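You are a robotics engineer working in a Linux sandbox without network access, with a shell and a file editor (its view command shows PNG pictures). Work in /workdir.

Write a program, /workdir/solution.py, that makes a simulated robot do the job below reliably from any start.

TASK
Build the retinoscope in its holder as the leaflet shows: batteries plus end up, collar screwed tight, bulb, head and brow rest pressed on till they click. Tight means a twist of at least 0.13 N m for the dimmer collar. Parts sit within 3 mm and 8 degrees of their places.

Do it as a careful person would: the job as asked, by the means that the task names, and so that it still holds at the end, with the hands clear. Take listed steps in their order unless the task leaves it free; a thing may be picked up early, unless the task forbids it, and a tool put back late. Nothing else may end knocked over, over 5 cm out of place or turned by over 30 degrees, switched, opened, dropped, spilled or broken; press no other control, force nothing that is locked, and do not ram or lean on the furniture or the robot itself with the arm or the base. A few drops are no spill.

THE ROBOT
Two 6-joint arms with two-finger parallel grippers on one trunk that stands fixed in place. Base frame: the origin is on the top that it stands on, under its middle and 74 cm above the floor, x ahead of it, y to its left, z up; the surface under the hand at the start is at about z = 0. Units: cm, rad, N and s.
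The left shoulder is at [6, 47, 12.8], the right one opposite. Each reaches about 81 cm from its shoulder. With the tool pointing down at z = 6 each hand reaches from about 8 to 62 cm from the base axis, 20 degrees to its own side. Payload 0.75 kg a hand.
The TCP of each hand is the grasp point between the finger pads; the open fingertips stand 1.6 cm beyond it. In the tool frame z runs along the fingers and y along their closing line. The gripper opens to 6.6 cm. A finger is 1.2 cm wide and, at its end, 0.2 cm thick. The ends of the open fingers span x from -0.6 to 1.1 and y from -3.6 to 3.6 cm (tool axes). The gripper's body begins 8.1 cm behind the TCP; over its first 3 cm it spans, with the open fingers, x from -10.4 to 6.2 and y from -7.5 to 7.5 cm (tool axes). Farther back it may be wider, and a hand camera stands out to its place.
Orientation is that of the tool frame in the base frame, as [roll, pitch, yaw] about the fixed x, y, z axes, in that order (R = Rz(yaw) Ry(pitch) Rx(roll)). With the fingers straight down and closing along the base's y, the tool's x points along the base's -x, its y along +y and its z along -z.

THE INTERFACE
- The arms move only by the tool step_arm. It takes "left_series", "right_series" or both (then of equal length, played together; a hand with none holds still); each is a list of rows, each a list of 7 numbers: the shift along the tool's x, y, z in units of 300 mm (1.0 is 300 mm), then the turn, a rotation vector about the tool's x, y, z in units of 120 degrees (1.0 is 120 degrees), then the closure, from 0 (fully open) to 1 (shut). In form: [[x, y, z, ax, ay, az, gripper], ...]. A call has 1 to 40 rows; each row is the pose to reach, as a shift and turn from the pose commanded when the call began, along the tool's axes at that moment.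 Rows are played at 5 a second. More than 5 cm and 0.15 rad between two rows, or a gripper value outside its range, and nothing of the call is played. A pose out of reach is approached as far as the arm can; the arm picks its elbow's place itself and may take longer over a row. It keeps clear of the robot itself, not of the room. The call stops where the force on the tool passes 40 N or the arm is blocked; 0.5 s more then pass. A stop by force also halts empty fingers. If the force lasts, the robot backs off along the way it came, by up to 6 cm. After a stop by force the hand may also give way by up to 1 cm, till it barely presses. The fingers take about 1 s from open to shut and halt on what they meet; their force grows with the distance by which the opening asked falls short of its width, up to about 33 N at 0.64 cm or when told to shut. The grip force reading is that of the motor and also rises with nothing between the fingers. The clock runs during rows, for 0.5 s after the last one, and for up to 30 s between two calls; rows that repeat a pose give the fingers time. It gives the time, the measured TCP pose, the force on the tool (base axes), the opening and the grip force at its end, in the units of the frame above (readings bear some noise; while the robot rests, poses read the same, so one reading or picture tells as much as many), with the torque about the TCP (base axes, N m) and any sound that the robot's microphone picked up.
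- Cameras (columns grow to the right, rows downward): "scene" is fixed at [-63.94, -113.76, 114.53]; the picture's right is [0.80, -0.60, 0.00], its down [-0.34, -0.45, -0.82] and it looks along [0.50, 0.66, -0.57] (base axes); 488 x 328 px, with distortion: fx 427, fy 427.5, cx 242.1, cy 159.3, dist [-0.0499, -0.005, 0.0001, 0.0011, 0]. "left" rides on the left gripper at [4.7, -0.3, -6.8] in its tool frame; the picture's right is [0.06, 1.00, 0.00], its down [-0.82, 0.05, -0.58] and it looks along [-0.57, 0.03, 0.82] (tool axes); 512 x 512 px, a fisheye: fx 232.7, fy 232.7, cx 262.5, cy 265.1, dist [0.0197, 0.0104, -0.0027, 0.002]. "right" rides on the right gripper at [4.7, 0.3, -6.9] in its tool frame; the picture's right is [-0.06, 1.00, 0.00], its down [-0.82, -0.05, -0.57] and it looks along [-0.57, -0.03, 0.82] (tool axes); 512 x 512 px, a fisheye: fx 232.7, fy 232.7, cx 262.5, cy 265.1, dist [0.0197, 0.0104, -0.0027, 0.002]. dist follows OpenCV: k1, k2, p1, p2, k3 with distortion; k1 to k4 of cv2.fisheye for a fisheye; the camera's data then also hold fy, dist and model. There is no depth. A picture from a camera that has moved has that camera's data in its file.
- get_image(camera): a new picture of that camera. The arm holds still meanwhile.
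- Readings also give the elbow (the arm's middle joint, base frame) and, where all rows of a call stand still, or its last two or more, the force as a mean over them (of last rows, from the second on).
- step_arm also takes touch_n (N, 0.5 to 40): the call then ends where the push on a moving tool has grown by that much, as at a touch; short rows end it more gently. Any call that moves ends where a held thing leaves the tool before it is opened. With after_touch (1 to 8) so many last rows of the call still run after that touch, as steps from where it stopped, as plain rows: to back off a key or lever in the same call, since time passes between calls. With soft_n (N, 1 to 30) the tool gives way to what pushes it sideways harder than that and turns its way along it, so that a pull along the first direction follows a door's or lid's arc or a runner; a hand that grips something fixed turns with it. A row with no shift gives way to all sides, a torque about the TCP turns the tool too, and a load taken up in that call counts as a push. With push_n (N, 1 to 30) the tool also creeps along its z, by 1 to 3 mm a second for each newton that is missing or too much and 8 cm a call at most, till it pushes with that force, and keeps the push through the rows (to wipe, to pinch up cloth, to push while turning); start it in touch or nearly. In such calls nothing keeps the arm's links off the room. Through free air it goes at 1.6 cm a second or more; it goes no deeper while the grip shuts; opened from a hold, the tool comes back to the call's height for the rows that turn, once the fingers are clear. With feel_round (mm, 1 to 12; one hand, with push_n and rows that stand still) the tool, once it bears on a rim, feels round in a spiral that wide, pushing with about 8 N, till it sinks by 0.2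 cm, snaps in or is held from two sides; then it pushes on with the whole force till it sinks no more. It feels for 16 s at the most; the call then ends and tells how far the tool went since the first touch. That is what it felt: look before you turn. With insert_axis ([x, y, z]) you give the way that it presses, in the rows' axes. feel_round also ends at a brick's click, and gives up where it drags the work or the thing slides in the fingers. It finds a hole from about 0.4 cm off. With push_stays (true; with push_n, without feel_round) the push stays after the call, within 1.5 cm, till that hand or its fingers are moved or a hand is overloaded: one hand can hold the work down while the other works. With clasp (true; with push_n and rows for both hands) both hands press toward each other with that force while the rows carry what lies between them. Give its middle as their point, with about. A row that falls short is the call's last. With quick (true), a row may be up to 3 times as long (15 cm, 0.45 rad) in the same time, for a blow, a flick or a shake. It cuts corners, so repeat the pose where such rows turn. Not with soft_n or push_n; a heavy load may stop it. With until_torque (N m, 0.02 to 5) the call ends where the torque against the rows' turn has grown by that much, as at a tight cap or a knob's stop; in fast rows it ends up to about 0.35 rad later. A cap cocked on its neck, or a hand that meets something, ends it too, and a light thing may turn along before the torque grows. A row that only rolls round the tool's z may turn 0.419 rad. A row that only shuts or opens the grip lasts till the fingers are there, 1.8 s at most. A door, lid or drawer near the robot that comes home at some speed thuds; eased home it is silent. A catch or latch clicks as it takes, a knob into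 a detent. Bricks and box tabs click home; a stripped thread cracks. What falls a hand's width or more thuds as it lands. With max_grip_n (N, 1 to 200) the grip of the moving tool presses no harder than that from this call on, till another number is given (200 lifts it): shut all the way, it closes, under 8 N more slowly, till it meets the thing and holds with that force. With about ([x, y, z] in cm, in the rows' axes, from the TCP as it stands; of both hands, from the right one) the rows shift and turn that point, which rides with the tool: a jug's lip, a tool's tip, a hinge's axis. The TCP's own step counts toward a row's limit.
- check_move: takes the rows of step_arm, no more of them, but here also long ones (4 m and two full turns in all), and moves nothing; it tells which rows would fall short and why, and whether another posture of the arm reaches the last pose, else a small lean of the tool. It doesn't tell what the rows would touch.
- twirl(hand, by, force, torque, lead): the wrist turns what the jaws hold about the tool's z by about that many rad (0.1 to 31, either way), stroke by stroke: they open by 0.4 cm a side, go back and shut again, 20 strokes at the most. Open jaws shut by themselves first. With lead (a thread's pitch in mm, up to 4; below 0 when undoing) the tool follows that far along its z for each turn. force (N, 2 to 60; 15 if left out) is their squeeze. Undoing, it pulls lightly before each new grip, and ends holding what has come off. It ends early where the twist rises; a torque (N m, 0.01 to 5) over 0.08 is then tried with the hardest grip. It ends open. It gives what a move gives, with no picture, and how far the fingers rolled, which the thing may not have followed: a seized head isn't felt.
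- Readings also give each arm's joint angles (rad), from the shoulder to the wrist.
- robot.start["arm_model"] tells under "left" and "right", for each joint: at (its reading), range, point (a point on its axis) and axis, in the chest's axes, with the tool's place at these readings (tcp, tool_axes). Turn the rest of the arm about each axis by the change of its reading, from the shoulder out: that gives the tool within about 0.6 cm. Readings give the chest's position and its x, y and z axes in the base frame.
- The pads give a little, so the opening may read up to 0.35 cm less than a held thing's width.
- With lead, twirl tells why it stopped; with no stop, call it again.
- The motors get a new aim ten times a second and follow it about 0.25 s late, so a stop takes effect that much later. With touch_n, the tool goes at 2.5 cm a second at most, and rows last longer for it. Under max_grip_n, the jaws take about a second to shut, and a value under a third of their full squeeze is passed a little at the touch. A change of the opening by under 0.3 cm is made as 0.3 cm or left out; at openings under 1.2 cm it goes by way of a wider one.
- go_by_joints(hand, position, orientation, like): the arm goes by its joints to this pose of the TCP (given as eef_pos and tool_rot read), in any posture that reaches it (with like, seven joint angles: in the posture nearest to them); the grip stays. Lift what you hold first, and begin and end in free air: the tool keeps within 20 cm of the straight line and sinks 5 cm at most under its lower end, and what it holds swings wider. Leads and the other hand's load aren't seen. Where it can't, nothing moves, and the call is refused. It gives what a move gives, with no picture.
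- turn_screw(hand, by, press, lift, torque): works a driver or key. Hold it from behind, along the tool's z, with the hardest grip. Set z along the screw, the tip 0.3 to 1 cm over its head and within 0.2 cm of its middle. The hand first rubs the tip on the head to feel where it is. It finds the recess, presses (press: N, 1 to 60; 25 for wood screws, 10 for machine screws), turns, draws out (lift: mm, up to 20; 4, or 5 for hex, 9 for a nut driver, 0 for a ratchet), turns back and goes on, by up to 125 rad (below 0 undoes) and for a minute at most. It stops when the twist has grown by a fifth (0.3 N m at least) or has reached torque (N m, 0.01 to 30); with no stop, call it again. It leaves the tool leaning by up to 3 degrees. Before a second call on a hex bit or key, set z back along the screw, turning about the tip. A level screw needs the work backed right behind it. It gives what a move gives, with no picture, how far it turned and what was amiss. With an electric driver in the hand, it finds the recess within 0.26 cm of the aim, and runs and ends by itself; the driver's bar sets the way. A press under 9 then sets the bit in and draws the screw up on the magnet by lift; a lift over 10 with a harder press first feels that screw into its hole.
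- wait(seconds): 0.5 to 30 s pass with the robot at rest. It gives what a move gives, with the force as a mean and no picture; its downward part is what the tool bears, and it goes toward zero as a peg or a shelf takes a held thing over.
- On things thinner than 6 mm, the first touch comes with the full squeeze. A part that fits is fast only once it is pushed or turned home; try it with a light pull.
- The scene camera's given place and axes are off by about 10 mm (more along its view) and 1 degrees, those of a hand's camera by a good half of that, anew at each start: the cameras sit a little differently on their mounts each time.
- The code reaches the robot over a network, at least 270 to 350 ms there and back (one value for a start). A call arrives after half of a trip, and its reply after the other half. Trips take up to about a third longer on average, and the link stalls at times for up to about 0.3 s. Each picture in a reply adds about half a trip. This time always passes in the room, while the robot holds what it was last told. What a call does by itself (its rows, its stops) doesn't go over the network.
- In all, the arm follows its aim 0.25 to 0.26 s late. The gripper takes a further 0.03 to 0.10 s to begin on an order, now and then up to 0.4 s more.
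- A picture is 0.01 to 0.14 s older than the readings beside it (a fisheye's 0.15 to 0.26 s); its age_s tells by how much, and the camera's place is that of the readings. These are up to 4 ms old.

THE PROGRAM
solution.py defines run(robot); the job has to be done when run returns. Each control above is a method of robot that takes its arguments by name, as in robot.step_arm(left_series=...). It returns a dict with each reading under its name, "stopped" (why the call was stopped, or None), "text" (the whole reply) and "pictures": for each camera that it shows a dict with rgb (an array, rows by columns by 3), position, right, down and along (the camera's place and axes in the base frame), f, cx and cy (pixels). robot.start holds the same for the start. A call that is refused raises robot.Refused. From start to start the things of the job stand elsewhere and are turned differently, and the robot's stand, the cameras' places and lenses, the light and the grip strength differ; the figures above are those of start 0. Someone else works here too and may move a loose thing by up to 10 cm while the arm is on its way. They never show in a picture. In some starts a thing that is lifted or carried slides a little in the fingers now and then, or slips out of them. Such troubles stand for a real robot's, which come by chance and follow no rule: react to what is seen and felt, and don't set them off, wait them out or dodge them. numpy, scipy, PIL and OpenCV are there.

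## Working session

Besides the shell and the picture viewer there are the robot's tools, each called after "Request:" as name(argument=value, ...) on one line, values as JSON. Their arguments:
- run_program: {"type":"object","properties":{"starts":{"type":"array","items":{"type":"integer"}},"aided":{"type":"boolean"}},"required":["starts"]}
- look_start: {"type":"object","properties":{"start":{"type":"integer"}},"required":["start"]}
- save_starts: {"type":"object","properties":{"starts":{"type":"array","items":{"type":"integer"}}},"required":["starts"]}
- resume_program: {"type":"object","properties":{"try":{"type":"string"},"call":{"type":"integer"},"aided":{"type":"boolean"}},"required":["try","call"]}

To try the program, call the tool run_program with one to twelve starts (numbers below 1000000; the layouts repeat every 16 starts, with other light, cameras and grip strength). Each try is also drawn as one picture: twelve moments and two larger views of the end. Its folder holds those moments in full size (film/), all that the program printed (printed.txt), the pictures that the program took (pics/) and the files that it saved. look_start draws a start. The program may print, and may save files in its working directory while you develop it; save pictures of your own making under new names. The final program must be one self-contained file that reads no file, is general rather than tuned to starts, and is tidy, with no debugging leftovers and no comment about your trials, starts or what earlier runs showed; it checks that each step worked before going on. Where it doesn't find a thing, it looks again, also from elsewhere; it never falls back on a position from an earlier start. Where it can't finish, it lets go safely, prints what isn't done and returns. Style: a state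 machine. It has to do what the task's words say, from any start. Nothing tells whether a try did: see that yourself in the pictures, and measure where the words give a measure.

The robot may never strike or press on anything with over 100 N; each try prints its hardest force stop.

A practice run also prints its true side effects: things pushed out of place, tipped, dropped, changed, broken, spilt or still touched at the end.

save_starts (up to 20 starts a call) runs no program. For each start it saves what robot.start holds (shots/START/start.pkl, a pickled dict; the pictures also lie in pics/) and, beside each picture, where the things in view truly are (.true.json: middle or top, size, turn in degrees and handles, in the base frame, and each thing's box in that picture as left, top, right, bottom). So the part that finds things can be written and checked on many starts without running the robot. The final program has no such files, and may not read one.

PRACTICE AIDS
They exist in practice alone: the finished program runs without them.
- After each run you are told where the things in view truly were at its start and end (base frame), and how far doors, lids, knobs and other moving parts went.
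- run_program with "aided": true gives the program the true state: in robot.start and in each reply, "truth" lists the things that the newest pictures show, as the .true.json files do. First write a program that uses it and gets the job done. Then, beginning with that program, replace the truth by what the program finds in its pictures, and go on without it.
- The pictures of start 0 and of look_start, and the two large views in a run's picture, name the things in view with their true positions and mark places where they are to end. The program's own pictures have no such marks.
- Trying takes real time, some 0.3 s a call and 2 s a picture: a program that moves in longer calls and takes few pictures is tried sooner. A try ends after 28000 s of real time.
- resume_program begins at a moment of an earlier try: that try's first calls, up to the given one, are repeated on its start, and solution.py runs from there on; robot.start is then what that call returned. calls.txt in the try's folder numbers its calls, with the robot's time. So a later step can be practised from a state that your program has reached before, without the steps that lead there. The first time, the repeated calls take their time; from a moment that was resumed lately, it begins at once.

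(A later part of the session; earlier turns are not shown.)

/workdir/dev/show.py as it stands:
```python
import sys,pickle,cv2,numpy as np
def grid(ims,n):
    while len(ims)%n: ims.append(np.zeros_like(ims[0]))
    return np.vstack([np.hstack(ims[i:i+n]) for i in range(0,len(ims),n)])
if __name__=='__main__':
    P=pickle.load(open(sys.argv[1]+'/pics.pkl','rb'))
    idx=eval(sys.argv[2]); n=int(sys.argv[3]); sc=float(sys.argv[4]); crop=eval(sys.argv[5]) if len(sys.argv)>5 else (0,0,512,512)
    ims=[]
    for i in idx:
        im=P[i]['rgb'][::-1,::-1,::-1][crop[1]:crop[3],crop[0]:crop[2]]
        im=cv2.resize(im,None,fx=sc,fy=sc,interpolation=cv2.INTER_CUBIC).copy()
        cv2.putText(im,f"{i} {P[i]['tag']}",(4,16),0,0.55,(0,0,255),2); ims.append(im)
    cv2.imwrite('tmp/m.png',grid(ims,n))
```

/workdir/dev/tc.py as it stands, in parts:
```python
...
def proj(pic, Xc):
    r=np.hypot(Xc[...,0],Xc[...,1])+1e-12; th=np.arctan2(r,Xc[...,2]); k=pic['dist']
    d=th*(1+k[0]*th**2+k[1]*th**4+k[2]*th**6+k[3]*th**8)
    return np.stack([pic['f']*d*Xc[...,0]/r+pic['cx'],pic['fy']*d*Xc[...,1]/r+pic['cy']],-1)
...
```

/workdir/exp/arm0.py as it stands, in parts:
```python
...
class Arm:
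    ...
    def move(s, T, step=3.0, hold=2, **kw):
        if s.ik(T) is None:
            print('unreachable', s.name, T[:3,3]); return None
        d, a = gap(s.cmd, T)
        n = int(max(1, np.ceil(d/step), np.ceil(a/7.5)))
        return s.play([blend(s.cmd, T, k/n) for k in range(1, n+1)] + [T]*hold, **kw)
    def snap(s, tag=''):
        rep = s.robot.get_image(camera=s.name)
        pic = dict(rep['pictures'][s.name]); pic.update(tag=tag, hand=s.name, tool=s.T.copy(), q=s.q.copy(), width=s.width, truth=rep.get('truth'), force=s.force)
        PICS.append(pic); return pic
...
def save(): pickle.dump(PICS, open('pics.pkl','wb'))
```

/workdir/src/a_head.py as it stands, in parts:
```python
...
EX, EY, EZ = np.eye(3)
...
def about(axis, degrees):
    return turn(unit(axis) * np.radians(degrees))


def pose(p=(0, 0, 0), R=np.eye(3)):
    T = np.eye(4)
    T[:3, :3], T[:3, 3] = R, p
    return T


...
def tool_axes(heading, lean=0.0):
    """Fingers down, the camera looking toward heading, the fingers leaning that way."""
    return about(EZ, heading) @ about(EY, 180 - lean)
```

View /workdir/tmp/m.png

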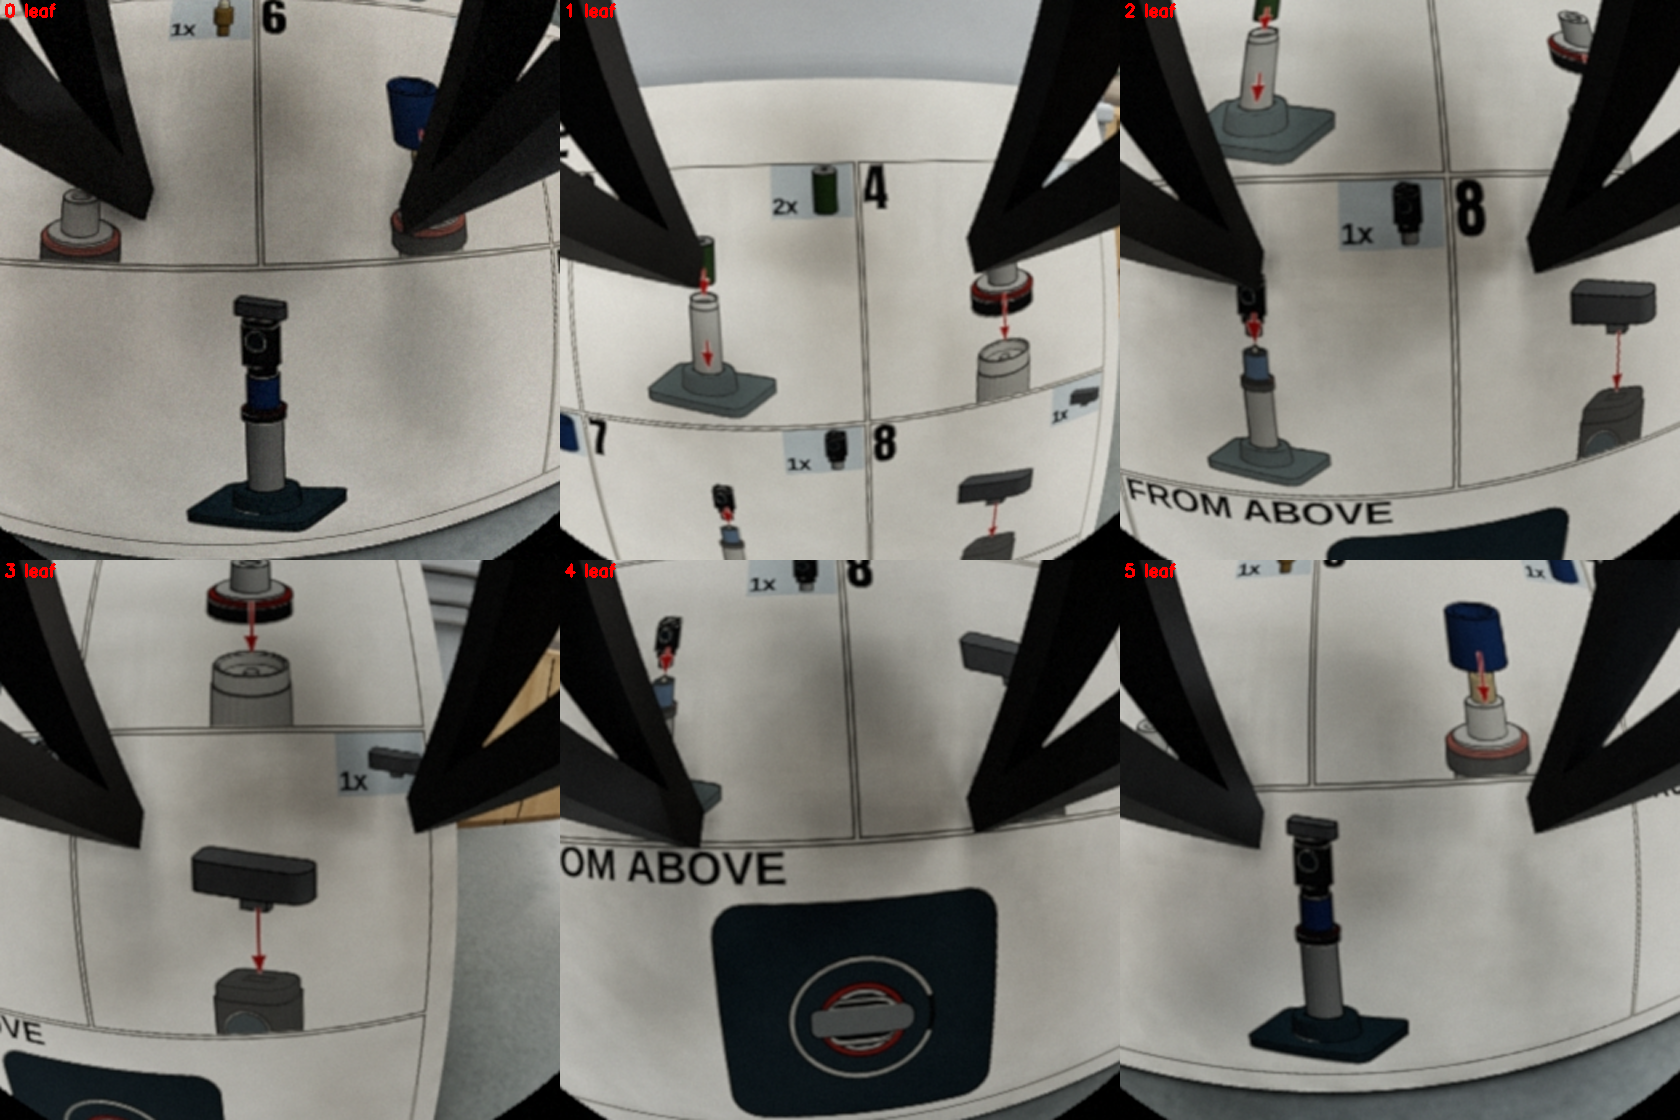

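```bash
cd /workdir; cat > exp/e3.py <<'EOF'
def run(robot):
    L, R = Arm(robot,'left'), Arm(robot,'right')
    def go(a, p, h, lean=0, tag=''):
        if a.move(pose(p, tool_axes(h, lean)), step=4):
            a.snap(tag)
    L.move(pose([28,20,26], tool_axes(-30,0)))
    go(L,[22,12,22],-60,0,'L1')
    go(L,[20,10,16],-90,0,'L2')
    L.grip=1; L.move(L.cmd, hold=5); L.snap('Lshut'); L.grip=0
    go(L,[24,8,15],-20,0,'L3')
    L.move(pose([28,28,24], tool_axes(-30,0)))
    R.move(pose([26,-28,26], tool_axes(40,0)))
    go(R,[18,-17,24],60,0,'R1')
    go(R,[15,-17,15],90,0,'R2')
    R.grip=1; R.move(R.cmd, hold=5); R.snap('Rshut'); R.grip=0
    go(R,[15,-17,15],0,0,'R3')
    go(R,[16,-19,15],-70,0,'R4')
    go(R,[22,-10,16],45,0,'R5')
    go(R,[14,-17,15],170,0,'R6')
    save()
EOF
cat src/a_head.py exp/arm0.py exp/e3.py > solution.py
```

```text
(no output)
```

Request:
run_program(starts=[0,1,2,4,5,6,7,8,9,11,12,13], aided=true)

```text
start 0: the program ran to its end; ended at 47 s after 25 calls; force stops 0; side effects: none; picture: runs/005_start0/film.png
truly, at the start (base frame, cm): handle holder middle [18.4, 5.3, 1.7], turned 9.0 degrees; retinoscope handle middle [23.5, -0.1, 2.7], turned -25.0 degrees; battery middle [14.2, -14.7, 3.3], turned -90.0 degrees; battery middle [19.8, -15.7, 3.3], turned -172.0 degrees; focusing sleeve middle [1.9, -12.9, 1.3], turned 97.0 degrees; dimmer collar middle [19.7, -23.9, 2.3], turned -102.0 degrees; retinoscope bulb middle [18.4, -19.3, 1.4], turned 88.0 degrees; retinoscope head middle [9.6, -13.0, 2.0], turned -168.0 degrees; brow rest middle [7.1, -18.2, 1.5], turned 14.0 degrees; orange t-shirt middle [30.2, 48.7, 2.8], its own corners (two of the hem, then the upper outer ends) [[23.9, 50.5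, 0.2], [26.7, 41.8, 0.2], [29.8, 39.1, 0.1], [25.8, 56.9, 0.1]], the middle of its top edge [40.1, 46.6, 0.2], 20% lying open; retinoscope board middle [14.2, -14.7, 1.4], turned -90.0 degrees; retinoscope leaflet middle [51.5, -7.3, 13.3], turned -85.0 degrees
truly, at the end (base frame, cm): handle holder middle [18.4, 5.3, 1.7], turned 9.0 degrees; retinoscope handle middle [23.5, -0.1, 2.7], turned -25.0 degrees; battery middle [14.2, -14.7, 3.3], turned -90.0 degrees; battery middle [19.8, -15.7, 3.3], turned -172.0 degrees; focusing sleeve middle [1.9, -12.9, 1.3], turned 97.0 degrees; dimmer collar middle [19.7, -23.9, 2.3], turned -102.0 degrees; retinoscope bulb middle [18.4, -19.3, 1.4], turned 88.0 degrees; retinoscope head middle [9.6, -13.0, 2.0], turned -168.0 degrees; brow rest middle [7.1, -18.2, 1.5], turned 14.0 degrees; retinoscope board middle [14.2, -14.7, 1.4], turned -90.0 degrees; orange t-shirt middle [30.2, 48.7, 2.8], its own corners (two of the hem, then the upper outer ends) [[23.9, 50.5, 0.2], [26.7, 41.8, 0.2], [29.8, 39.1, 0.1], [25.8, 56.9, 0.1]], the middle of its top edge [40.1, 46.6, 0.2], 20% lying open; retinoscope leaflet middle [51.5, -7.3, 13.3], turned -85.0 degrees

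start 1: the program ran to its end; ended at 49 s after 25 calls; force stops 0; side effects: none; picture: runs/005_start1/film.png
truly, at the start (base frame, cm): handle holder middle [16.7, 8.8, 1.7], turned 31.0 degrees; retinoscope handle middle [6.1, -19.0, 6.2], turned -113.0 degrees; battery middle [21.1, -23.6, 3.3], turned 159.0 degrees; battery middle [8.4, -27.4, 1.3], turned 178.0 degrees; focusing sleeve middle [17.7, -16.5, 2.3], turned -172.0 degrees; dimmer collar middle [5.2, -24.7, 1.9], turned 96.0 degrees; retinoscope bulb middle [10.7, -12.6, 1.4], turned -96.0 degrees; retinoscope head middle [5.5, -12.9, 2.0], turned 66.0 degrees; brow rest middle [12.7, -19.4, 1.5], turned -133.0 degrees; retinoscope board middle [14.6, -14.6, 1.4], turned -89.0 degrees; retinoscope leaflet middle [56.5, -2.0, 13.3], turned -77.0 degrees
truly, at the end (base frame, cm): handle holder middle [16.7, 8.8, 1.7], turned 31.0 degrees; retinoscope handle middle [6.1, -19.0, 6.2], turned -113.0 degrees; battery middle [21.1, -23.6, 3.3], turned 159.0 degrees; battery middle [8.4, -27.4, 1.3], turned 178.0 degrees; focusing sleeve middle [17.7, -16.5, 2.3], turned -172.0 degrees; dimmer collar middle [5.2, -24.7, 1.9], turned 96.0 degrees; retinoscope bulb middle [10.7, -12.6, 1.4], turned -96.0 degrees; retinoscope head middle [5.5, -12.9, 2.0], turned 66.0 degrees; brow rest middle [12.7, -19.4, 1.5], turned -133.0 degrees; retinoscope board middle [14.6, -14.6, 1.4], turned -89.0 degrees; orange t-shirt middle [30.2, 48.7, 2.8], its own corners (two of the hem, then the upper outer ends) [[23.9, 50.5, 0.2], [26.8, 41.8, 0.2], [29.8, 39.1, 0.1], [25.8, 56.9, 0.1]], the middle of its top edge [40.2, 46.6, 0.2], 20% lying open; retinoscope leaflet middle [56.5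, -2.0, 13.3], turned -77.0 degrees

start 2: the program ran to its end; ended at 48 s after 25 calls; force stops 0; side effects: none; picture: runs/005_start2/film.png
truly, at the start (base frame, cm): handle holder middle [20.8, 8.4, 1.7], turned 75.0 degrees; retinoscope handle middle [19.8, -10.2, 6.2], turned -93.0 degrees; battery middle [7.7, -15.1, 3.3], turned 25.0 degrees; battery middle [13.3, -21.9, 3.3], turned -53.0 degrees; focusing sleeve middle [14.0, -12.2, 2.3], turned 133.0 degrees; dimmer collar middle [19.5, -16.2, 2.3], turned -93.0 degrees; retinoscope bulb middle [7.8, -9.6, 2.5], turned -93.0 degrees; retinoscope head middle [19.6, -24.4, 2.0], turned 108.0 degrees; brow rest middle [6.7, -23.5, 1.5], turned -1.0 degrees; orange t-shirt middle [30.2, 48.7, 2.8], its own corners (two of the hem, then the upper outer ends) [[23.9, 50.5, 0.2], [26.7, 41.8, 0.2], [29.8, 39.1, 0.1], [25.8, 56.9, 0.1]], the middle of its top edge [40.1, 46.6, 0.2], 20% lying open
truly, at the end (base frame, cm): handle holder middle [20.8, 8.4, 1.7], turned 75.0 degrees; retinoscope handle middle [19.8, -10.2, 6.2], turned -93.0 degrees; battery middle [7.7, -15.1, 3.3], turned 25.0 degrees; battery middle [13.3, -21.9, 3.3], turned -53.0 degrees; focusing sleeve middle [14.0, -12.2, 2.3], turned 133.0 degrees; dimmer collar middle [19.5, -16.2, 2.3], turned -93.0 degrees; retinoscope bulb middle [7.8, -9.6, 2.5], turned -93.0 degrees; retinoscope head middle [19.6, -24.4, 2.0], turned 108.0 degrees; brow rest middle [6.7, -23.5, 1.5], turned -1.0 degrees; retinoscope board middle [13.5, -15.9, 1.4], turned -93.0 degrees; orange t-shirt middle [30.2, 48.7, 2.8], its own corners (two of the hem, then the upper outer ends) [[23.9, 50.5, 0.2], [26.7, 41.8, 0.2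], [29.8, 39.1, 0.1], [25.8, 56.9, 0.1]], the middle of its top edge [40.1, 46.6, 0.2], 20% lying open; retinoscope leaflet middle [55.3, 1.8, 13.3], turned -90.0 degrees

start 4: the program ran to its end; ended at 49 s after 25 calls; force stops 0; side effects: none; picture: runs/005_start4/film.png
truly, at the start (base frame, cm): handle holder middle [17.7, 6.6, 1.7], turned -44.0 degrees; retinoscope handle middle [20.2, -8.7, 6.2], turned -90.0 degrees; battery middle [0.5, -22.2, 1.3], turned -89.0 degrees; battery middle [14.8, -23.6, 3.3], turned 79.0 degrees; focusing sleeve middle [14.2, -8.7, 2.3], turned -90.0 degrees; dimmer collar middle [20.2, -14.7, 2.3], turned -90.0 degrees; retinoscope bulb middle [8.2, -8.7, 2.5], turned -90.0 degrees; retinoscope head middle [13.5, -15.9, 4.3], turned -180.0 degrees; brow rest middle [5.3, -15.0, 1.5], turned -114.0 degrees; orange t-shirt middle [30.2, 48.7, 2.8], its own corners (two of the hem, then the upper outer ends) [[23.9, 50.5, 0.2], [26.8, 41.8, 0.2], [29.8, 39.1, 0.1], [25.8, 56.9, 0.1]], the middle of its top edge [40.2, 46.6, 0.2], 20% lying open; retinoscope board middle [14.2, -14.7, 1.4], turned -90.0 degrees
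truly, at the end (base frame, cm): handle holder middle [17.7, 6.6, 1.7], turned -44.0 degrees; retinoscope handle middle [20.2, -8.7, 6.2], turned -90.0 degrees; battery middle [0.5, -22.2, 1.3], turned -89.0 degrees; battery middle [14.8, -23.6, 3.3], turned 79.0 degrees; focusing sleeve middle [14.2, -8.7, 2.3], turned -90.0 degrees; dimmer collar middle [20.2, -14.7, 2.3], turned -90.0 degrees; retinoscope bulb middle [8.2, -8.7, 2.5], turned -90.0 degrees; retinoscope head middle [13.5, -15.9, 4.3], turned -180.0 degrees; brow rest middle [5.3, -15.0, 1.5], turned -114.0 degrees; retinoscope board middle [14.2, -14.7, 1.4], turned -90.0 degrees; orange t-shirt middle [30.2, 48.7, 2.8], its own corners (two of the hem, then the upper outer ends) [[23.9, 50.5, 0.2], [26.8, 41.8, 0.2], [29.8, 39.1, 0.1], [25.8, 56.9, 0.1]], the middle of its top edge [40.2, 46.6, 0.2], 20% lying open; retinoscope leaflet middle [50.0, 4.9, 13.3], turned -69.0 degrees

start 5: the program ran to its end; ended at 47 s after 25 calls; force stops 0; side effects: none; picture: runs/005_start5/film.png
truly, at the start (base frame, cm): handle holder middle [19.0, 6.8, 1.7], turned 119.0 degrees; retinoscope handle middle [20.2, -8.7, 6.2], turned -90.0 degrees; battery middle [14.2, -14.7, 3.3], turned -90.0 degrees; battery middle [7.5, -13.9, 3.3], turned 73.0 degrees; focusing sleeve middle [14.2, -8.7, 2.3], turned -90.0 degrees; dimmer collar middle [20.2, -14.7, 2.3], turned -90.0 degrees; retinoscope bulb middle [9.4, -9.8, 1.4], turned 105.0 degrees; retinoscope head middle [3.8, -21.9, 1.8], turned -48.0 degrees; brow rest middle [14.5, -21.3, 1.7], turned 13.0 degrees; retinoscope leaflet middle [52.2, -3.5, 13.3], turned -108.0 degrees; retinoscope board middle [14.2, -14.7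, 1.4], turned -90.0 degrees
truly, at the end (base frame, cm): handle holder middle [19.0, 6.8, 1.7], turned 119.0 degrees; retinoscope handle middle [20.2, -8.7, 6.2], turned -90.0 degrees; battery middle [14.2, -14.7, 3.3], turned -90.0 degrees; battery middle [7.5, -13.9, 3.3], turned 73.0 degrees; focusing sleeve middle [14.2, -8.7, 2.3], turned -90.0 degrees; dimmer collar middle [20.2, -14.7, 2.3], turned -90.0 degrees; retinoscope bulb middle [9.4, -9.8, 1.4], turned 105.0 degrees; retinoscope head middle [3.8, -21.9, 1.8], turned -48.0 degrees; brow rest middle [14.5, -21.3, 1.7], turned 13.0 degrees; retinoscope board middle [14.2, -14.7, 1.4], turned -90.0 degrees; orange t-shirt middle [30.2, 48.7, 2.8], its own corners (two of the hem, then the upper outer ends) [[23.9, 50.5, 0.2], [26.8, 41.8, 0.2], [29.8, 39.1, 0.1], [25.8, 56.9, 0.1]], the middle of its top edge [40.2, 46.6, 0.2], 20% lying open; retinoscope leaflet middle [52.2, -3.5, 13.3], turned -108.0 degrees

start 6: the program ran to its end; ended at 47 s after 25 calls; force stops 0; side effects: none; picture: runs/005_start6/film.png
truly, at the start (base frame, cm): handle holder middle [21.4, 11.2, 1.7], turned -103.0 degrees; retinoscope handle middle [30.1, -6.8, 1.6], turned 84.0 degrees; battery middle [11.3, -14.2, 3.3], turned -177.0 degrees; battery middle [14.2, -20.7, 3.3], turned -50.0 degrees; focusing sleeve middle [14.2, -8.7, 2.3], turned -90.0 degrees; dimmer collar middle [20.2, -14.7, 2.3], turned -90.0 degrees; retinoscope bulb middle [5.3, -11.9, 1.4], turned 48.0 degrees; retinoscope head middle [20.2, -20.7, 4.2], turned -90.0 degrees; brow rest middle [8.2, -20.2, 1.8], turned -90.0 degrees; retinoscope leaflet middle [52.3, 6.7, 13.3], turned -105.0 degrees; retinoscope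 board middle [14.2, -14.7, 1.4], turned -90.0 degrees
truly, at the end (base frame, cm): handle holder middle [21.4, 11.2, 1.7], turned -103.0 degrees; retinoscope handle middle [30.1, -6.8, 1.6], turned 84.0 degrees; battery middle [11.3, -14.2, 3.3], turned -177.0 degrees; battery middle [14.2, -20.7, 3.3], turned -50.0 degrees; focusing sleeve middle [14.2, -8.7, 2.3], turned -90.0 degrees; dimmer collar middle [20.2, -14.7, 2.3], turned -90.0 degrees; retinoscope bulb middle [5.3, -11.9, 1.4], turned 48.0 degrees; retinoscope head middle [20.2, -20.7, 4.2], turned -90.0 degrees; brow rest middle [8.2, -20.2, 1.8], turned -90.0 degrees; retinoscope board middle [14.2, -14.7, 1.4], turned -90.0 degrees; orange t-shirt middle [30.2, 48.7, 2.8], its own corners (two of the hem, then the upper outer ends) [[23.9, 50.5, 0.2], [26.8, 41.8, 0.2], [29.8, 39.1, 0.1], [25.8, 56.9, 0.1]], the middle of its top edge [40.2, 46.6, 0.2], 20% lying open; retinoscope leaflet middle [52.3, 6.7, 13.3], turned -105.0 degrees

start 7: the program ran to its end; ended at 48 s after 25 calls; force stops 0; side effects: none; picture: runs/005_start7/film.png
truly, at the start (base frame, cm): handle holder middle [21.5, 7.9, 1.7], turned 23.0 degrees; retinoscope handle middle [20.6, -0.3, 2.5], turned -177.0 degrees; battery middle [7.1, -15.8, 3.3], turned 16.0 degrees; battery middle [15.2, -21.5, 3.3], turned -51.0 degrees; focusing sleeve middle [2.9, -21.2, 1.3], turned -83.0 degrees; dimmer collar middle [21.3, -15.6, 2.3], turned -91.0 degrees; retinoscope bulb middle [14.5, -11.2, 1.4], turned 44.0 degrees; retinoscope head middle [21.2, -21.6, 4.2], turned -91.0 degrees; brow rest middle [12.8, -15.6, 1.5], turned -73.0 degrees; orange t-shirt middle [30.2, 48.7, 2.8], its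 own corners (two of the hem, then the upper outer ends) [[23.9, 50.5, 0.2], [26.8, 41.8, 0.2], [29.8, 39.1, 0.1], [25.8, 56.9, 0.1]], the middle of its top edge [40.2, 46.6, 0.2], 20% lying open; retinoscope board middle [15.3, -15.5, 1.4], turned -91.0 degrees; retinoscope leaflet middle [53.3, -5.5, 13.3], turned -74.0 degrees
truly, at the end (base frame, cm): handle holder middle [21.5, 7.9, 1.7], turned 23.0 degrees; retinoscope handle middle [20.6, -0.3, 2.5], turned -177.0 degrees; battery middle [7.1, -15.8, 3.3], turned 16.0 degrees; battery middle [15.2, -21.5, 3.3], turned -51.0 degrees; focusing sleeve middle [2.9, -21.2, 1.3], turned -83.0 degrees; dimmer collar middle [21.3, -15.6, 2.3], turned -91.0 degrees; retinoscope bulb middle [14.5, -11.2, 1.4], turned 44.0 degrees; retinoscope head middle [21.2, -21.6, 4.2], turned -91.0 degrees; brow rest middle [12.8, -15.6, 1.5], turned -73.0 degrees; retinoscope board middle [15.3, -15.5, 1.4], turned -91.0 degrees; orange t-shirt middle [30.2, 48.7, 2.8], its own corners (two of the hem, then the upper outer ends) [[23.9, 50.5, 0.2], [26.8, 41.8, 0.2], [29.8, 39.1, 0.1], [25.8, 56.9, 0.1]], the middle of its top edge [40.2, 46.6, 0.2], 20% lying open; retinoscope leaflet middle [53.3, -5.5, 13.3], turned -74.0 degrees

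start 8: the program ran to its end; ended at 48 s after 25 calls; force stops 0; side effects: none; picture: runs/005_start8/film.png
truly, at the start (base frame, cm): handle holder middle [21.6, 6.7, 1.7], turned -109.0 degrees; retinoscope handle middle [28.8, -0.5, 1.6], turned 156.0 degrees; battery middle [4.8, -23.4, 3.3], turned -180.0 degrees; battery middle [12.1, -28.3, 1.3], turned -180.0 degrees; focusing sleeve middle [11.3, -8.0, 2.3], turned -11.0 degrees; dimmer collar middle [16.2, -10.9, 2.3], turned 87.0 degrees; retinoscope bulb middle [5.9, -15.1, 1.4], turned -23.0 degrees; retinoscope head middle [17.9, -20.7, 2.0], turned 165.0 degrees; brow rest middle [9.5, -16.2, 1.5], turned 72.0 degrees; orange t-shirt middle [30.2, 48.7, 2.8], its own corners (two of the hem, then the upper outer ends) [[23.9, 50.5, 0.2], [26.7, 41.8, 0.2], [29.8, 39.1, 0.1], [25.8, 56.9, 0.1]], the middle of its top edge [40.1, 46.6, 0.2], 20% lying open
truly, at the end (base frame, cm): handle holder middle [21.6, 6.7, 1.7], turned -109.0 degrees; retinoscope handle middle [28.8, -0.5, 1.6], turned 156.0 degrees; battery middle [4.8, -23.4, 3.3], turned -180.0 degrees; battery middle [12.1, -28.3, 1.3], turned -180.0 degrees; focusing sleeve middle [11.3, -8.0, 2.3], turned -11.0 degrees; dimmer collar middle [16.2, -10.9, 2.3], turned 87.0 degrees; retinoscope bulb middle [5.9, -15.1, 1.4], turned -23.0 degrees; retinoscope head middle [17.9, -20.7, 2.0], turned 165.0 degrees; brow rest middle [9.5, -16.2, 1.5], turned 72.0 degrees; retinoscope board middle [14.2, -14.7, 1.4], turned -90.0 degrees; orange t-shirt middle [30.2, 48.7, 2.8], its own corners (two of the hem, then the upper outer ends) [[23.9, 50.5, 0.2], [26.7, 41.8, 0.2], [29.8, 39.1, 0.1], [25.8, 56.9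, 0.1]], the middle of its top edge [40.1, 46.6, 0.2], 20% lying open; retinoscope leaflet middle [51.9, -0.3, 13.3], turned -83.0 degrees

start 9: the program ran to its end; ended at 47 s after 25 calls; force stops 0; side effects: none; picture: runs/005_start9/film.png
truly, at the start (base frame, cm): handle holder middle [20.1, 12.7, 1.7], turned 51.0 degrees; retinoscope handle middle [20.2, -8.7, 6.2], turned -90.0 degrees; battery middle [14.2, -14.7, 3.3], turned -90.0 degrees; battery middle [7.1, -13.2, 3.3], turned -113.0 degrees; focusing sleeve middle [14.2, -8.7, 2.3], turned -90.0 degrees; dimmer collar middle [3.8, -20.8, 2.0], turned -176.0 degrees; retinoscope bulb middle [8.2, -8.7, 2.5], turned -90.0 degrees; retinoscope head middle [10.6, -19.8, 2.0], turned -177.0 degrees; brow rest middle [20.1, -25.8, 0.9], turned -1.0 degrees; retinoscope leaflet middle [55.4, -6.3, 13.3], turned -75.0 degrees; retinoscope board middle [14.2, -14.7, 1.4], turned -90.0 degrees
truly, at the end (base frame, cm): handle holder middle [20.1, 12.7, 1.7], turned 51.0 degrees; retinoscope handle middle [20.2, -8.7, 6.2], turned -90.0 degrees; battery middle [14.2, -14.7, 3.3], turned -90.0 degrees; battery middle [7.1, -13.2, 3.3], turned -113.0 degrees; focusing sleeve middle [14.2, -8.7, 2.3], turned -90.0 degrees; dimmer collar middle [3.8, -20.8, 2.0], turned -176.0 degrees; retinoscope bulb middle [8.2, -8.7, 2.5], turned -90.0 degrees; retinoscope head middle [10.6, -19.8, 2.0], turned -177.0 degrees; brow rest middle [20.1, -25.8, 0.9], turned -1.0 degrees; retinoscope board middle [14.2, -14.7, 1.4], turned -90.0 degrees; orange t-shirt middle [30.2, 48.7, 2.8], its own corners (two of the hem, then the upper outer ends) [[23.9, 50.5, 0.2], [26.8, 41.8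, 0.2], [29.8, 39.1, 0.1], [25.8, 56.9, 0.1]], the middle of its top edge [40.2, 46.6, 0.2], 20% lying open; retinoscope leaflet middle [55.4, -6.3, 13.3], turned -75.0 degrees

start 11: the program ran to its end; ended at 47 s after 25 calls; force stops 0; side effects: none; picture: runs/005_start11/film.png
truly, at the start (base frame, cm): handle holder middle [21.7, 9.3, 1.7], turned -60.0 degrees; retinoscope handle middle [21.4, -7.9, 6.2], turned -92.0 degrees; battery middle [19.8, -13.1, 3.3], turned -98.0 degrees; battery middle [1.7, -20.2, 1.3], turned 89.0 degrees; focusing sleeve middle [15.4, -7.8, 2.3], turned -92.0 degrees; dimmer collar middle [8.8, -12.6, 2.3], turned 66.0 degrees; retinoscope bulb middle [14.6, -15.9, 1.4], turned 81.0 degrees; retinoscope head middle [21.1, -19.9, 4.2], turned -92.0 degrees; brow rest middle [12.7, -23.6, 1.4], turned 31.0 degrees; retinoscope leaflet middle [52.8, -2.5, 13.3], turned -81.0 degrees; retinoscope board middle [15.3, -13.8, 1.4], turned -92.0 degrees
truly, at the end (base frame, cm): handle holder middle [21.7, 9.3, 1.7], turned -60.0 degrees; retinoscope handle middle [21.4, -7.9, 6.2], turned -92.0 degrees; battery middle [19.8, -13.1, 3.3], turned -98.0 degrees; battery middle [1.7, -20.2, 1.3], turned 89.0 degrees; focusing sleeve middle [15.4, -7.8, 2.3], turned -92.0 degrees; dimmer collar middle [8.8, -12.6, 2.3], turned 66.0 degrees; retinoscope bulb middle [14.6, -15.9, 1.4], turned 81.0 degrees; retinoscope head middle [21.1, -19.9, 4.2], turned -92.0 degrees; brow rest middle [12.7, -23.6, 1.4], turned 31.0 degrees; retinoscope board middle [15.3, -13.8, 1.4], turned -92.0 degrees; orange t-shirt middle [30.2, 48.7, 2.8], its own corners (two of the hem, then the upper outer ends)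 [[23.9, 50.5, 0.2], [26.8, 41.8, 0.2], [29.8, 39.1, 0.1], [25.8, 56.9, 0.1]], the middle of its top edge [40.2, 46.6, 0.2], 20% lying open; retinoscope leaflet middle [52.8, -2.5, 13.3], turned -81.0 degrees

start 12: the program ran to its end; ended at 48 s after 25 calls; force stops 0; side effects: none; picture: runs/005_start12/film.png
truly, at the start (base frame, cm): handle holder middle [15.7, -2.5, 1.7], turned 42.0 degrees; retinoscope handle middle [7.5, -23.2, 6.2], turned 37.0 degrees; battery middle [12.9, -23.6, 3.3], turned -86.0 degrees; battery middle [10.3, -30.3, 3.3], turned -167.0 degrees; focusing sleeve middle [12.5, -17.6, 2.3], turned -86.0 degrees; dimmer collar middle [18.9, -23.1, 2.3], turned -86.0 degrees; retinoscope bulb middle [16.2, -19.0, 1.5], turned -141.0 degrees; retinoscope head middle [19.3, -29.1, 4.2], turned -86.0 degrees; brow rest middle [5.5, -31.2, 1.5], turned -90.0 degrees; orange t-shirt middle [30.2, 38.7, 2.8], its own corners (two of the hem, then the upper outer ends) [[23.9, 40.5, 0.2], [26.8, 31.8, 0.2], [29.8, 29.1, 0.1], [25.8, 46.9, 0.1]], the middle of its top edge [40.2, 36.6, 0.2], 20% lying open
truly, at the end (base frame, cm): handle holder middle [15.7, -2.5, 1.7], turned 42.0 degrees; retinoscope handle middle [7.5, -23.2, 6.2], turned 37.0 degrees; battery middle [12.9, -23.6, 3.3], turned -86.0 degrees; battery middle [10.3, -30.3, 3.3], turned -167.0 degrees; focusing sleeve middle [12.5, -17.6, 2.3], turned -86.0 degrees; dimmer collar middle [18.9, -23.1, 2.3], turned -86.0 degrees; retinoscope bulb middle [16.2, -19.0, 1.5], turned -141.0 degrees; retinoscope head middle [19.3, -29.1, 4.2], turned -86.0 degrees; brow rest middle [5.5, -31.2, 1.5], turned -90.0 degrees; retinoscope board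 middle [12.9, -23.6, 1.4], turned -86.0 degrees; orange t-shirt middle [30.2, 38.7, 2.8], its own corners (two of the hem, then the upper outer ends) [[23.9, 40.5, 0.2], [26.8, 31.8, 0.2], [29.8, 29.1, 0.1], [25.8, 46.9, 0.1]], the middle of its top edge [40.2, 36.6, 0.2], 20% lying open; retinoscope leaflet middle [56.7, -11.5, 13.3], turned -83.0 degrees

start 13: the program ran to its end; ended at 48 s after 25 calls; force stops 0; side effects: none; picture: runs/005_start13/film.png
truly, at the start (base frame, cm): handle holder middle [19.2, 5.6, 1.7], turned 48.0 degrees; retinoscope handle middle [20.2, -8.7, 6.2], turned -90.0 degrees; battery middle [14.2, -14.7, 3.3], turned -90.0 degrees; battery middle [9.3, -11.3, 3.3], turned 27.0 degrees; focusing sleeve middle [14.2, -8.7, 2.3], turned -90.0 degrees; dimmer collar middle [20.2, -14.7, 2.3], turned -90.0 degrees; retinoscope bulb middle [10.5, -24.0, 1.4], turned 82.0 degrees; retinoscope head middle [3.1, -23.3, 1.2], turned 13.0 degrees; brow rest middle [8.2, -16.9, 1.5], turned 176.0 degrees; orange t-shirt middle [30.2, 48.7, 2.8], its own corners (two of the hem, then the upper outer ends) [[23.9, 50.5, 0.2], [26.7, 41.8, 0.2], [29.8, 39.1, 0.1], [25.8, 56.9, 0.1]], the middle of its top edge [40.1, 46.6, 0.2], 20% lying open; retinoscope board middle [14.2, -14.7, 1.4], turned -90.0 degrees
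truly, at the end (base frame, cm): handle holder middle [19.2, 5.6, 1.7], turned 48.0 degrees; retinoscope handle middle [20.2, -8.7, 6.2], turned -90.0 degrees; battery middle [14.2, -14.7, 3.3], turned -90.0 degrees; battery middle [9.3, -11.3, 3.3], turned 27.0 degrees; focusing sleeve middle [14.2, -8.7, 2.3], turned -90.0 degrees; dimmer collar middle [20.2, -14.7, 2.3], turned -90.0 degrees; retinoscope bulb middle [10.5, -24.0, 1.4], turned 82.0 degrees; retinoscope head middle [3.1, -23.3, 1.2], turned 13.0 degrees; brow rest middle [8.2, -16.9, 1.5], turned 176.0 degrees; retinoscope board middle [14.2, -14.7, 1.4], turned -90.0 degrees; orange t-shirt middle [30.2, 48.7, 2.8], its own corners (two of the hem, then the upper outer ends) [[23.9, 50.5, 0.2], [26.7, 41.8, 0.2], [29.8, 39.1, 0.1], [25.8, 56.9, 0.1]], the middle of its top edge [40.1, 46.6, 0.2], 20% lying open; retinoscope leaflet middle [48.3, 0.4, 13.3], turned -76.0 degrees
```

```bash
ls /workdir/runs
```

```text
002_start1
003_start3
004_start3
005_start0
005_start1
005_start11
005_start12
005_start13
005_start2
005_start4
005_start5
005_start6
005_start7
005_start8
005_start9
```

```bash
cd /workdir
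python3 dev/show.py runs/005_start1 "[1,2,4,5,6,7]" 3 1.15
```

```text
(no output)
```

View /workdir/tmp/m.png

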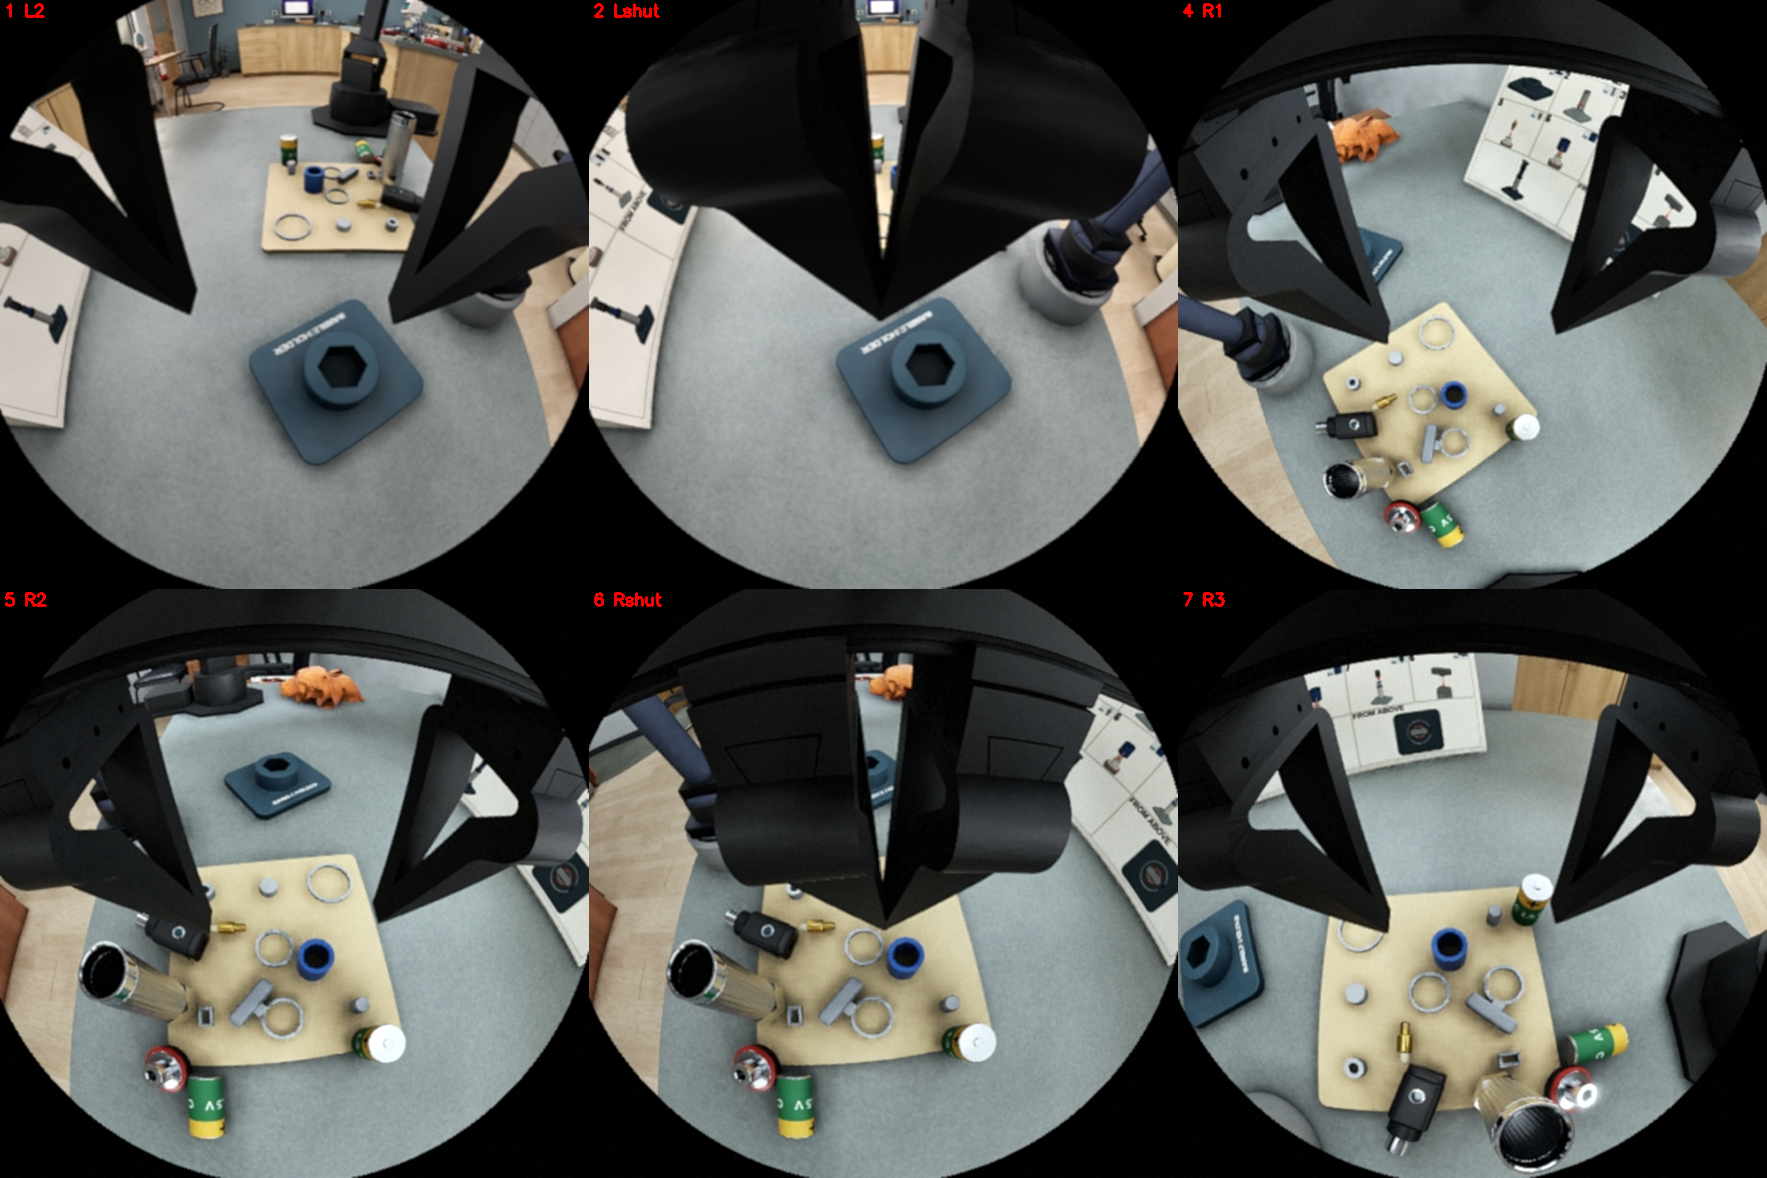

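```bash
cd /workdir; cat > dev/crop.py <<'EOF'
import pickle,cv2,numpy as np,sys
sys.path.insert(0,'dev')
from tc import proj
from show import grid
def crop(run,i,name,half=60,sc=3,k=0):
    P=pickle.load(open(f'runs/{run}/pics.pkl','rb')); p=P[i]
    o=[o for o in p['truth'] if name in o['name']][k]
    R=np.array([p['right'],p['down'],p['along']]).T
    u,v=proj(p,(np.array(o['centre'])-p['position'])@R)
    im=cv2.getRectSubPix(np.ascontiguousarray(p['rgb'][:,:,::-1]),(2*half,2*half),(float(round(u))+.5,float(round(v))+.5))[::-1,::-1]
    im=cv2.resize(im,(360,360),interpolation=cv2.INTER_CUBIC)
    cv2.putText(im,f"{run} {i}",(4,16),0,0.5,(0,0,255),1); return im
if __name__=='__main__':
    ims=[crop(f'005_start{s}',i,n,h) for s,i,n,h in eval(sys.argv[1])]
    cv2.imwrite('tmp/m.png',grid(ims,int(sys.argv[2])))
EOF
python3 dev/crop.py "[(0,3,'pe handle',80),(7,3,'pe handle',80),(6,9,'pe handle',80),(8,3,'pe handle',80),(8,9,'pe handle',80),(9,5,'brow',50),(9,7,'brow',50),(11,5,'brow',50),(5,5,'brow',50),(5,5,'head',60),(13,10,'head',60),(9,10,'collar',50),(7,10,'sleeve',50),(12,7,'bulb',40),(2,5,'head',60)]" 5
```

```text
(no output)
```

View /workdir/tmp/m.png

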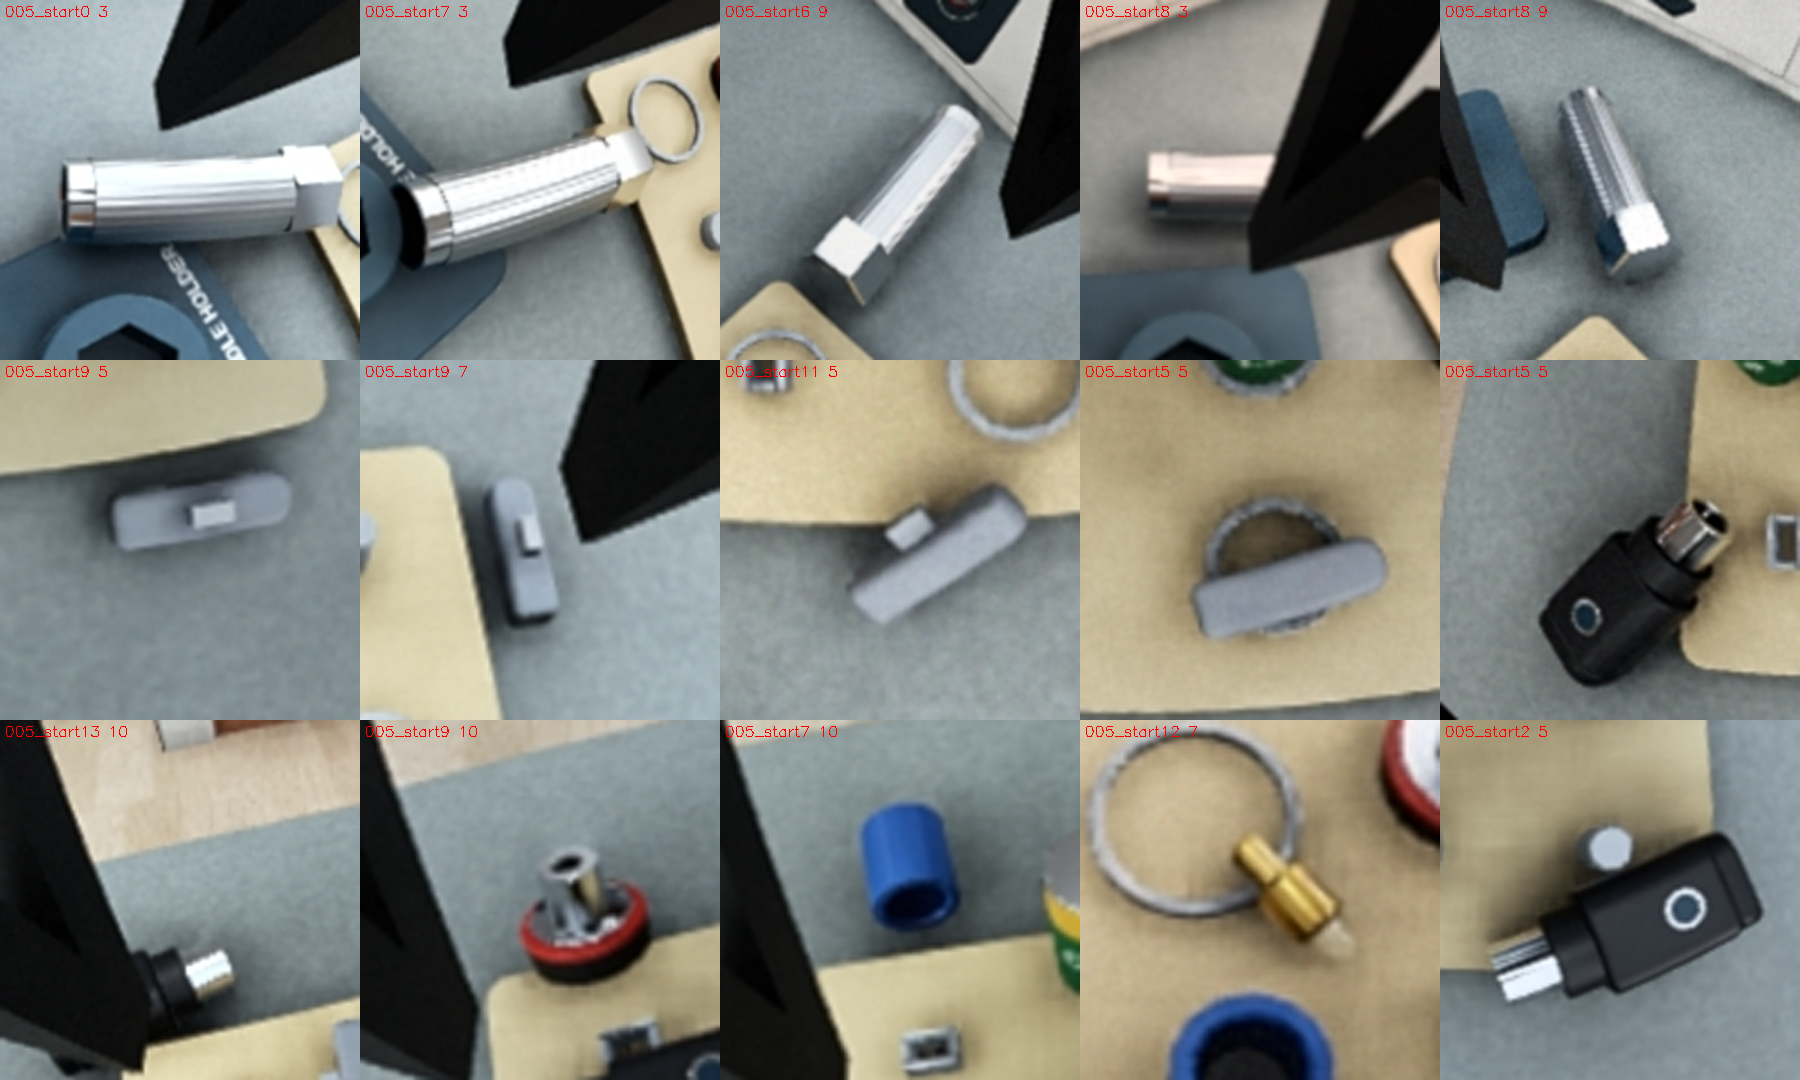

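```bash
cd /workdir
cat > exp/e4.py <<'EOF'
def run(robot):
    L, R = Arm(robot,'left'), Arm(robot,'right')
    def go(a, p, h, lean=0, tag='', roll=0):
        if a.move(pose(p, tool_axes(h, lean)@about(EZ,roll)), step=4):
            if tag:
                pic=a.snap(tag); o = L if a is R else R
                pic['other']=o.T.copy(); pic['other_width']=o.width
    go(L,[28,20,26],-30)
    for g in (0,0.25,0.5,0.75,0.9,1):
        L.grip=g; L.move(L.cmd,hold=6); L.snap('open%.2f'%g); print(g, L.width)
    L.grip=0
    go(R,[28,-28,26],60)
    # left hand posing in front of the right camera
    go(R,[28,-10,22],90,45)
    for h in (0,-45,-90,-135,-180):
        go(L,[28,5,16],h); go(R,[28,-10,22],90,45,'L%d'%h)
    go(L,[28,5,16],-90)
    go(L,[28,5,16],0)
    go(R,[28,-10,14],90,45,'Lnear0')
    go(R,[28,-4,11],90,45,'Lnear0b')
    go(R,[28,-10,14],90,45)
    go(L,[28,5,16],-90)
    go(R,[28,-4,11],90,45,'Lnear-90')
    L.grip=1; L.move(L.cmd,hold=6); go(R,[28,-4,11],90,45,'Lnear-90 shut')
    go(R,[28,-10,14],90,45)
    go(L,[28,5,16],0); go(R,[28,-4,11],90,45,'Lnear0 shut')
    go(R,[28,-20,22],90,20)
    go(L,[28,28,26],-30)
    go(R,[20,-20,20],90,0)
    for o in robot.start['truth']:
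        if any(k in o['name'] for k in ('head','bulb','brow','collar','sleeve')):
            c=np.array(o['centre'])
            for h in (70,-10):
                Rm=tool_axes(h,0)
                go(R,np.r_[c[:2],13]+Rm[:,0]*-1.5,h); go(R,np.r_[c[:2],8.5]+Rm[:,0]*-1.5,h,0,o['name'][-6:]); go(R,np.r_[c[:2],13]+Rm[:,0]*-1.5,h)
    save()
EOF
cat src/a_head.py exp/arm0.py exp/e4.py > solution.py
```

```text
(no output)
```

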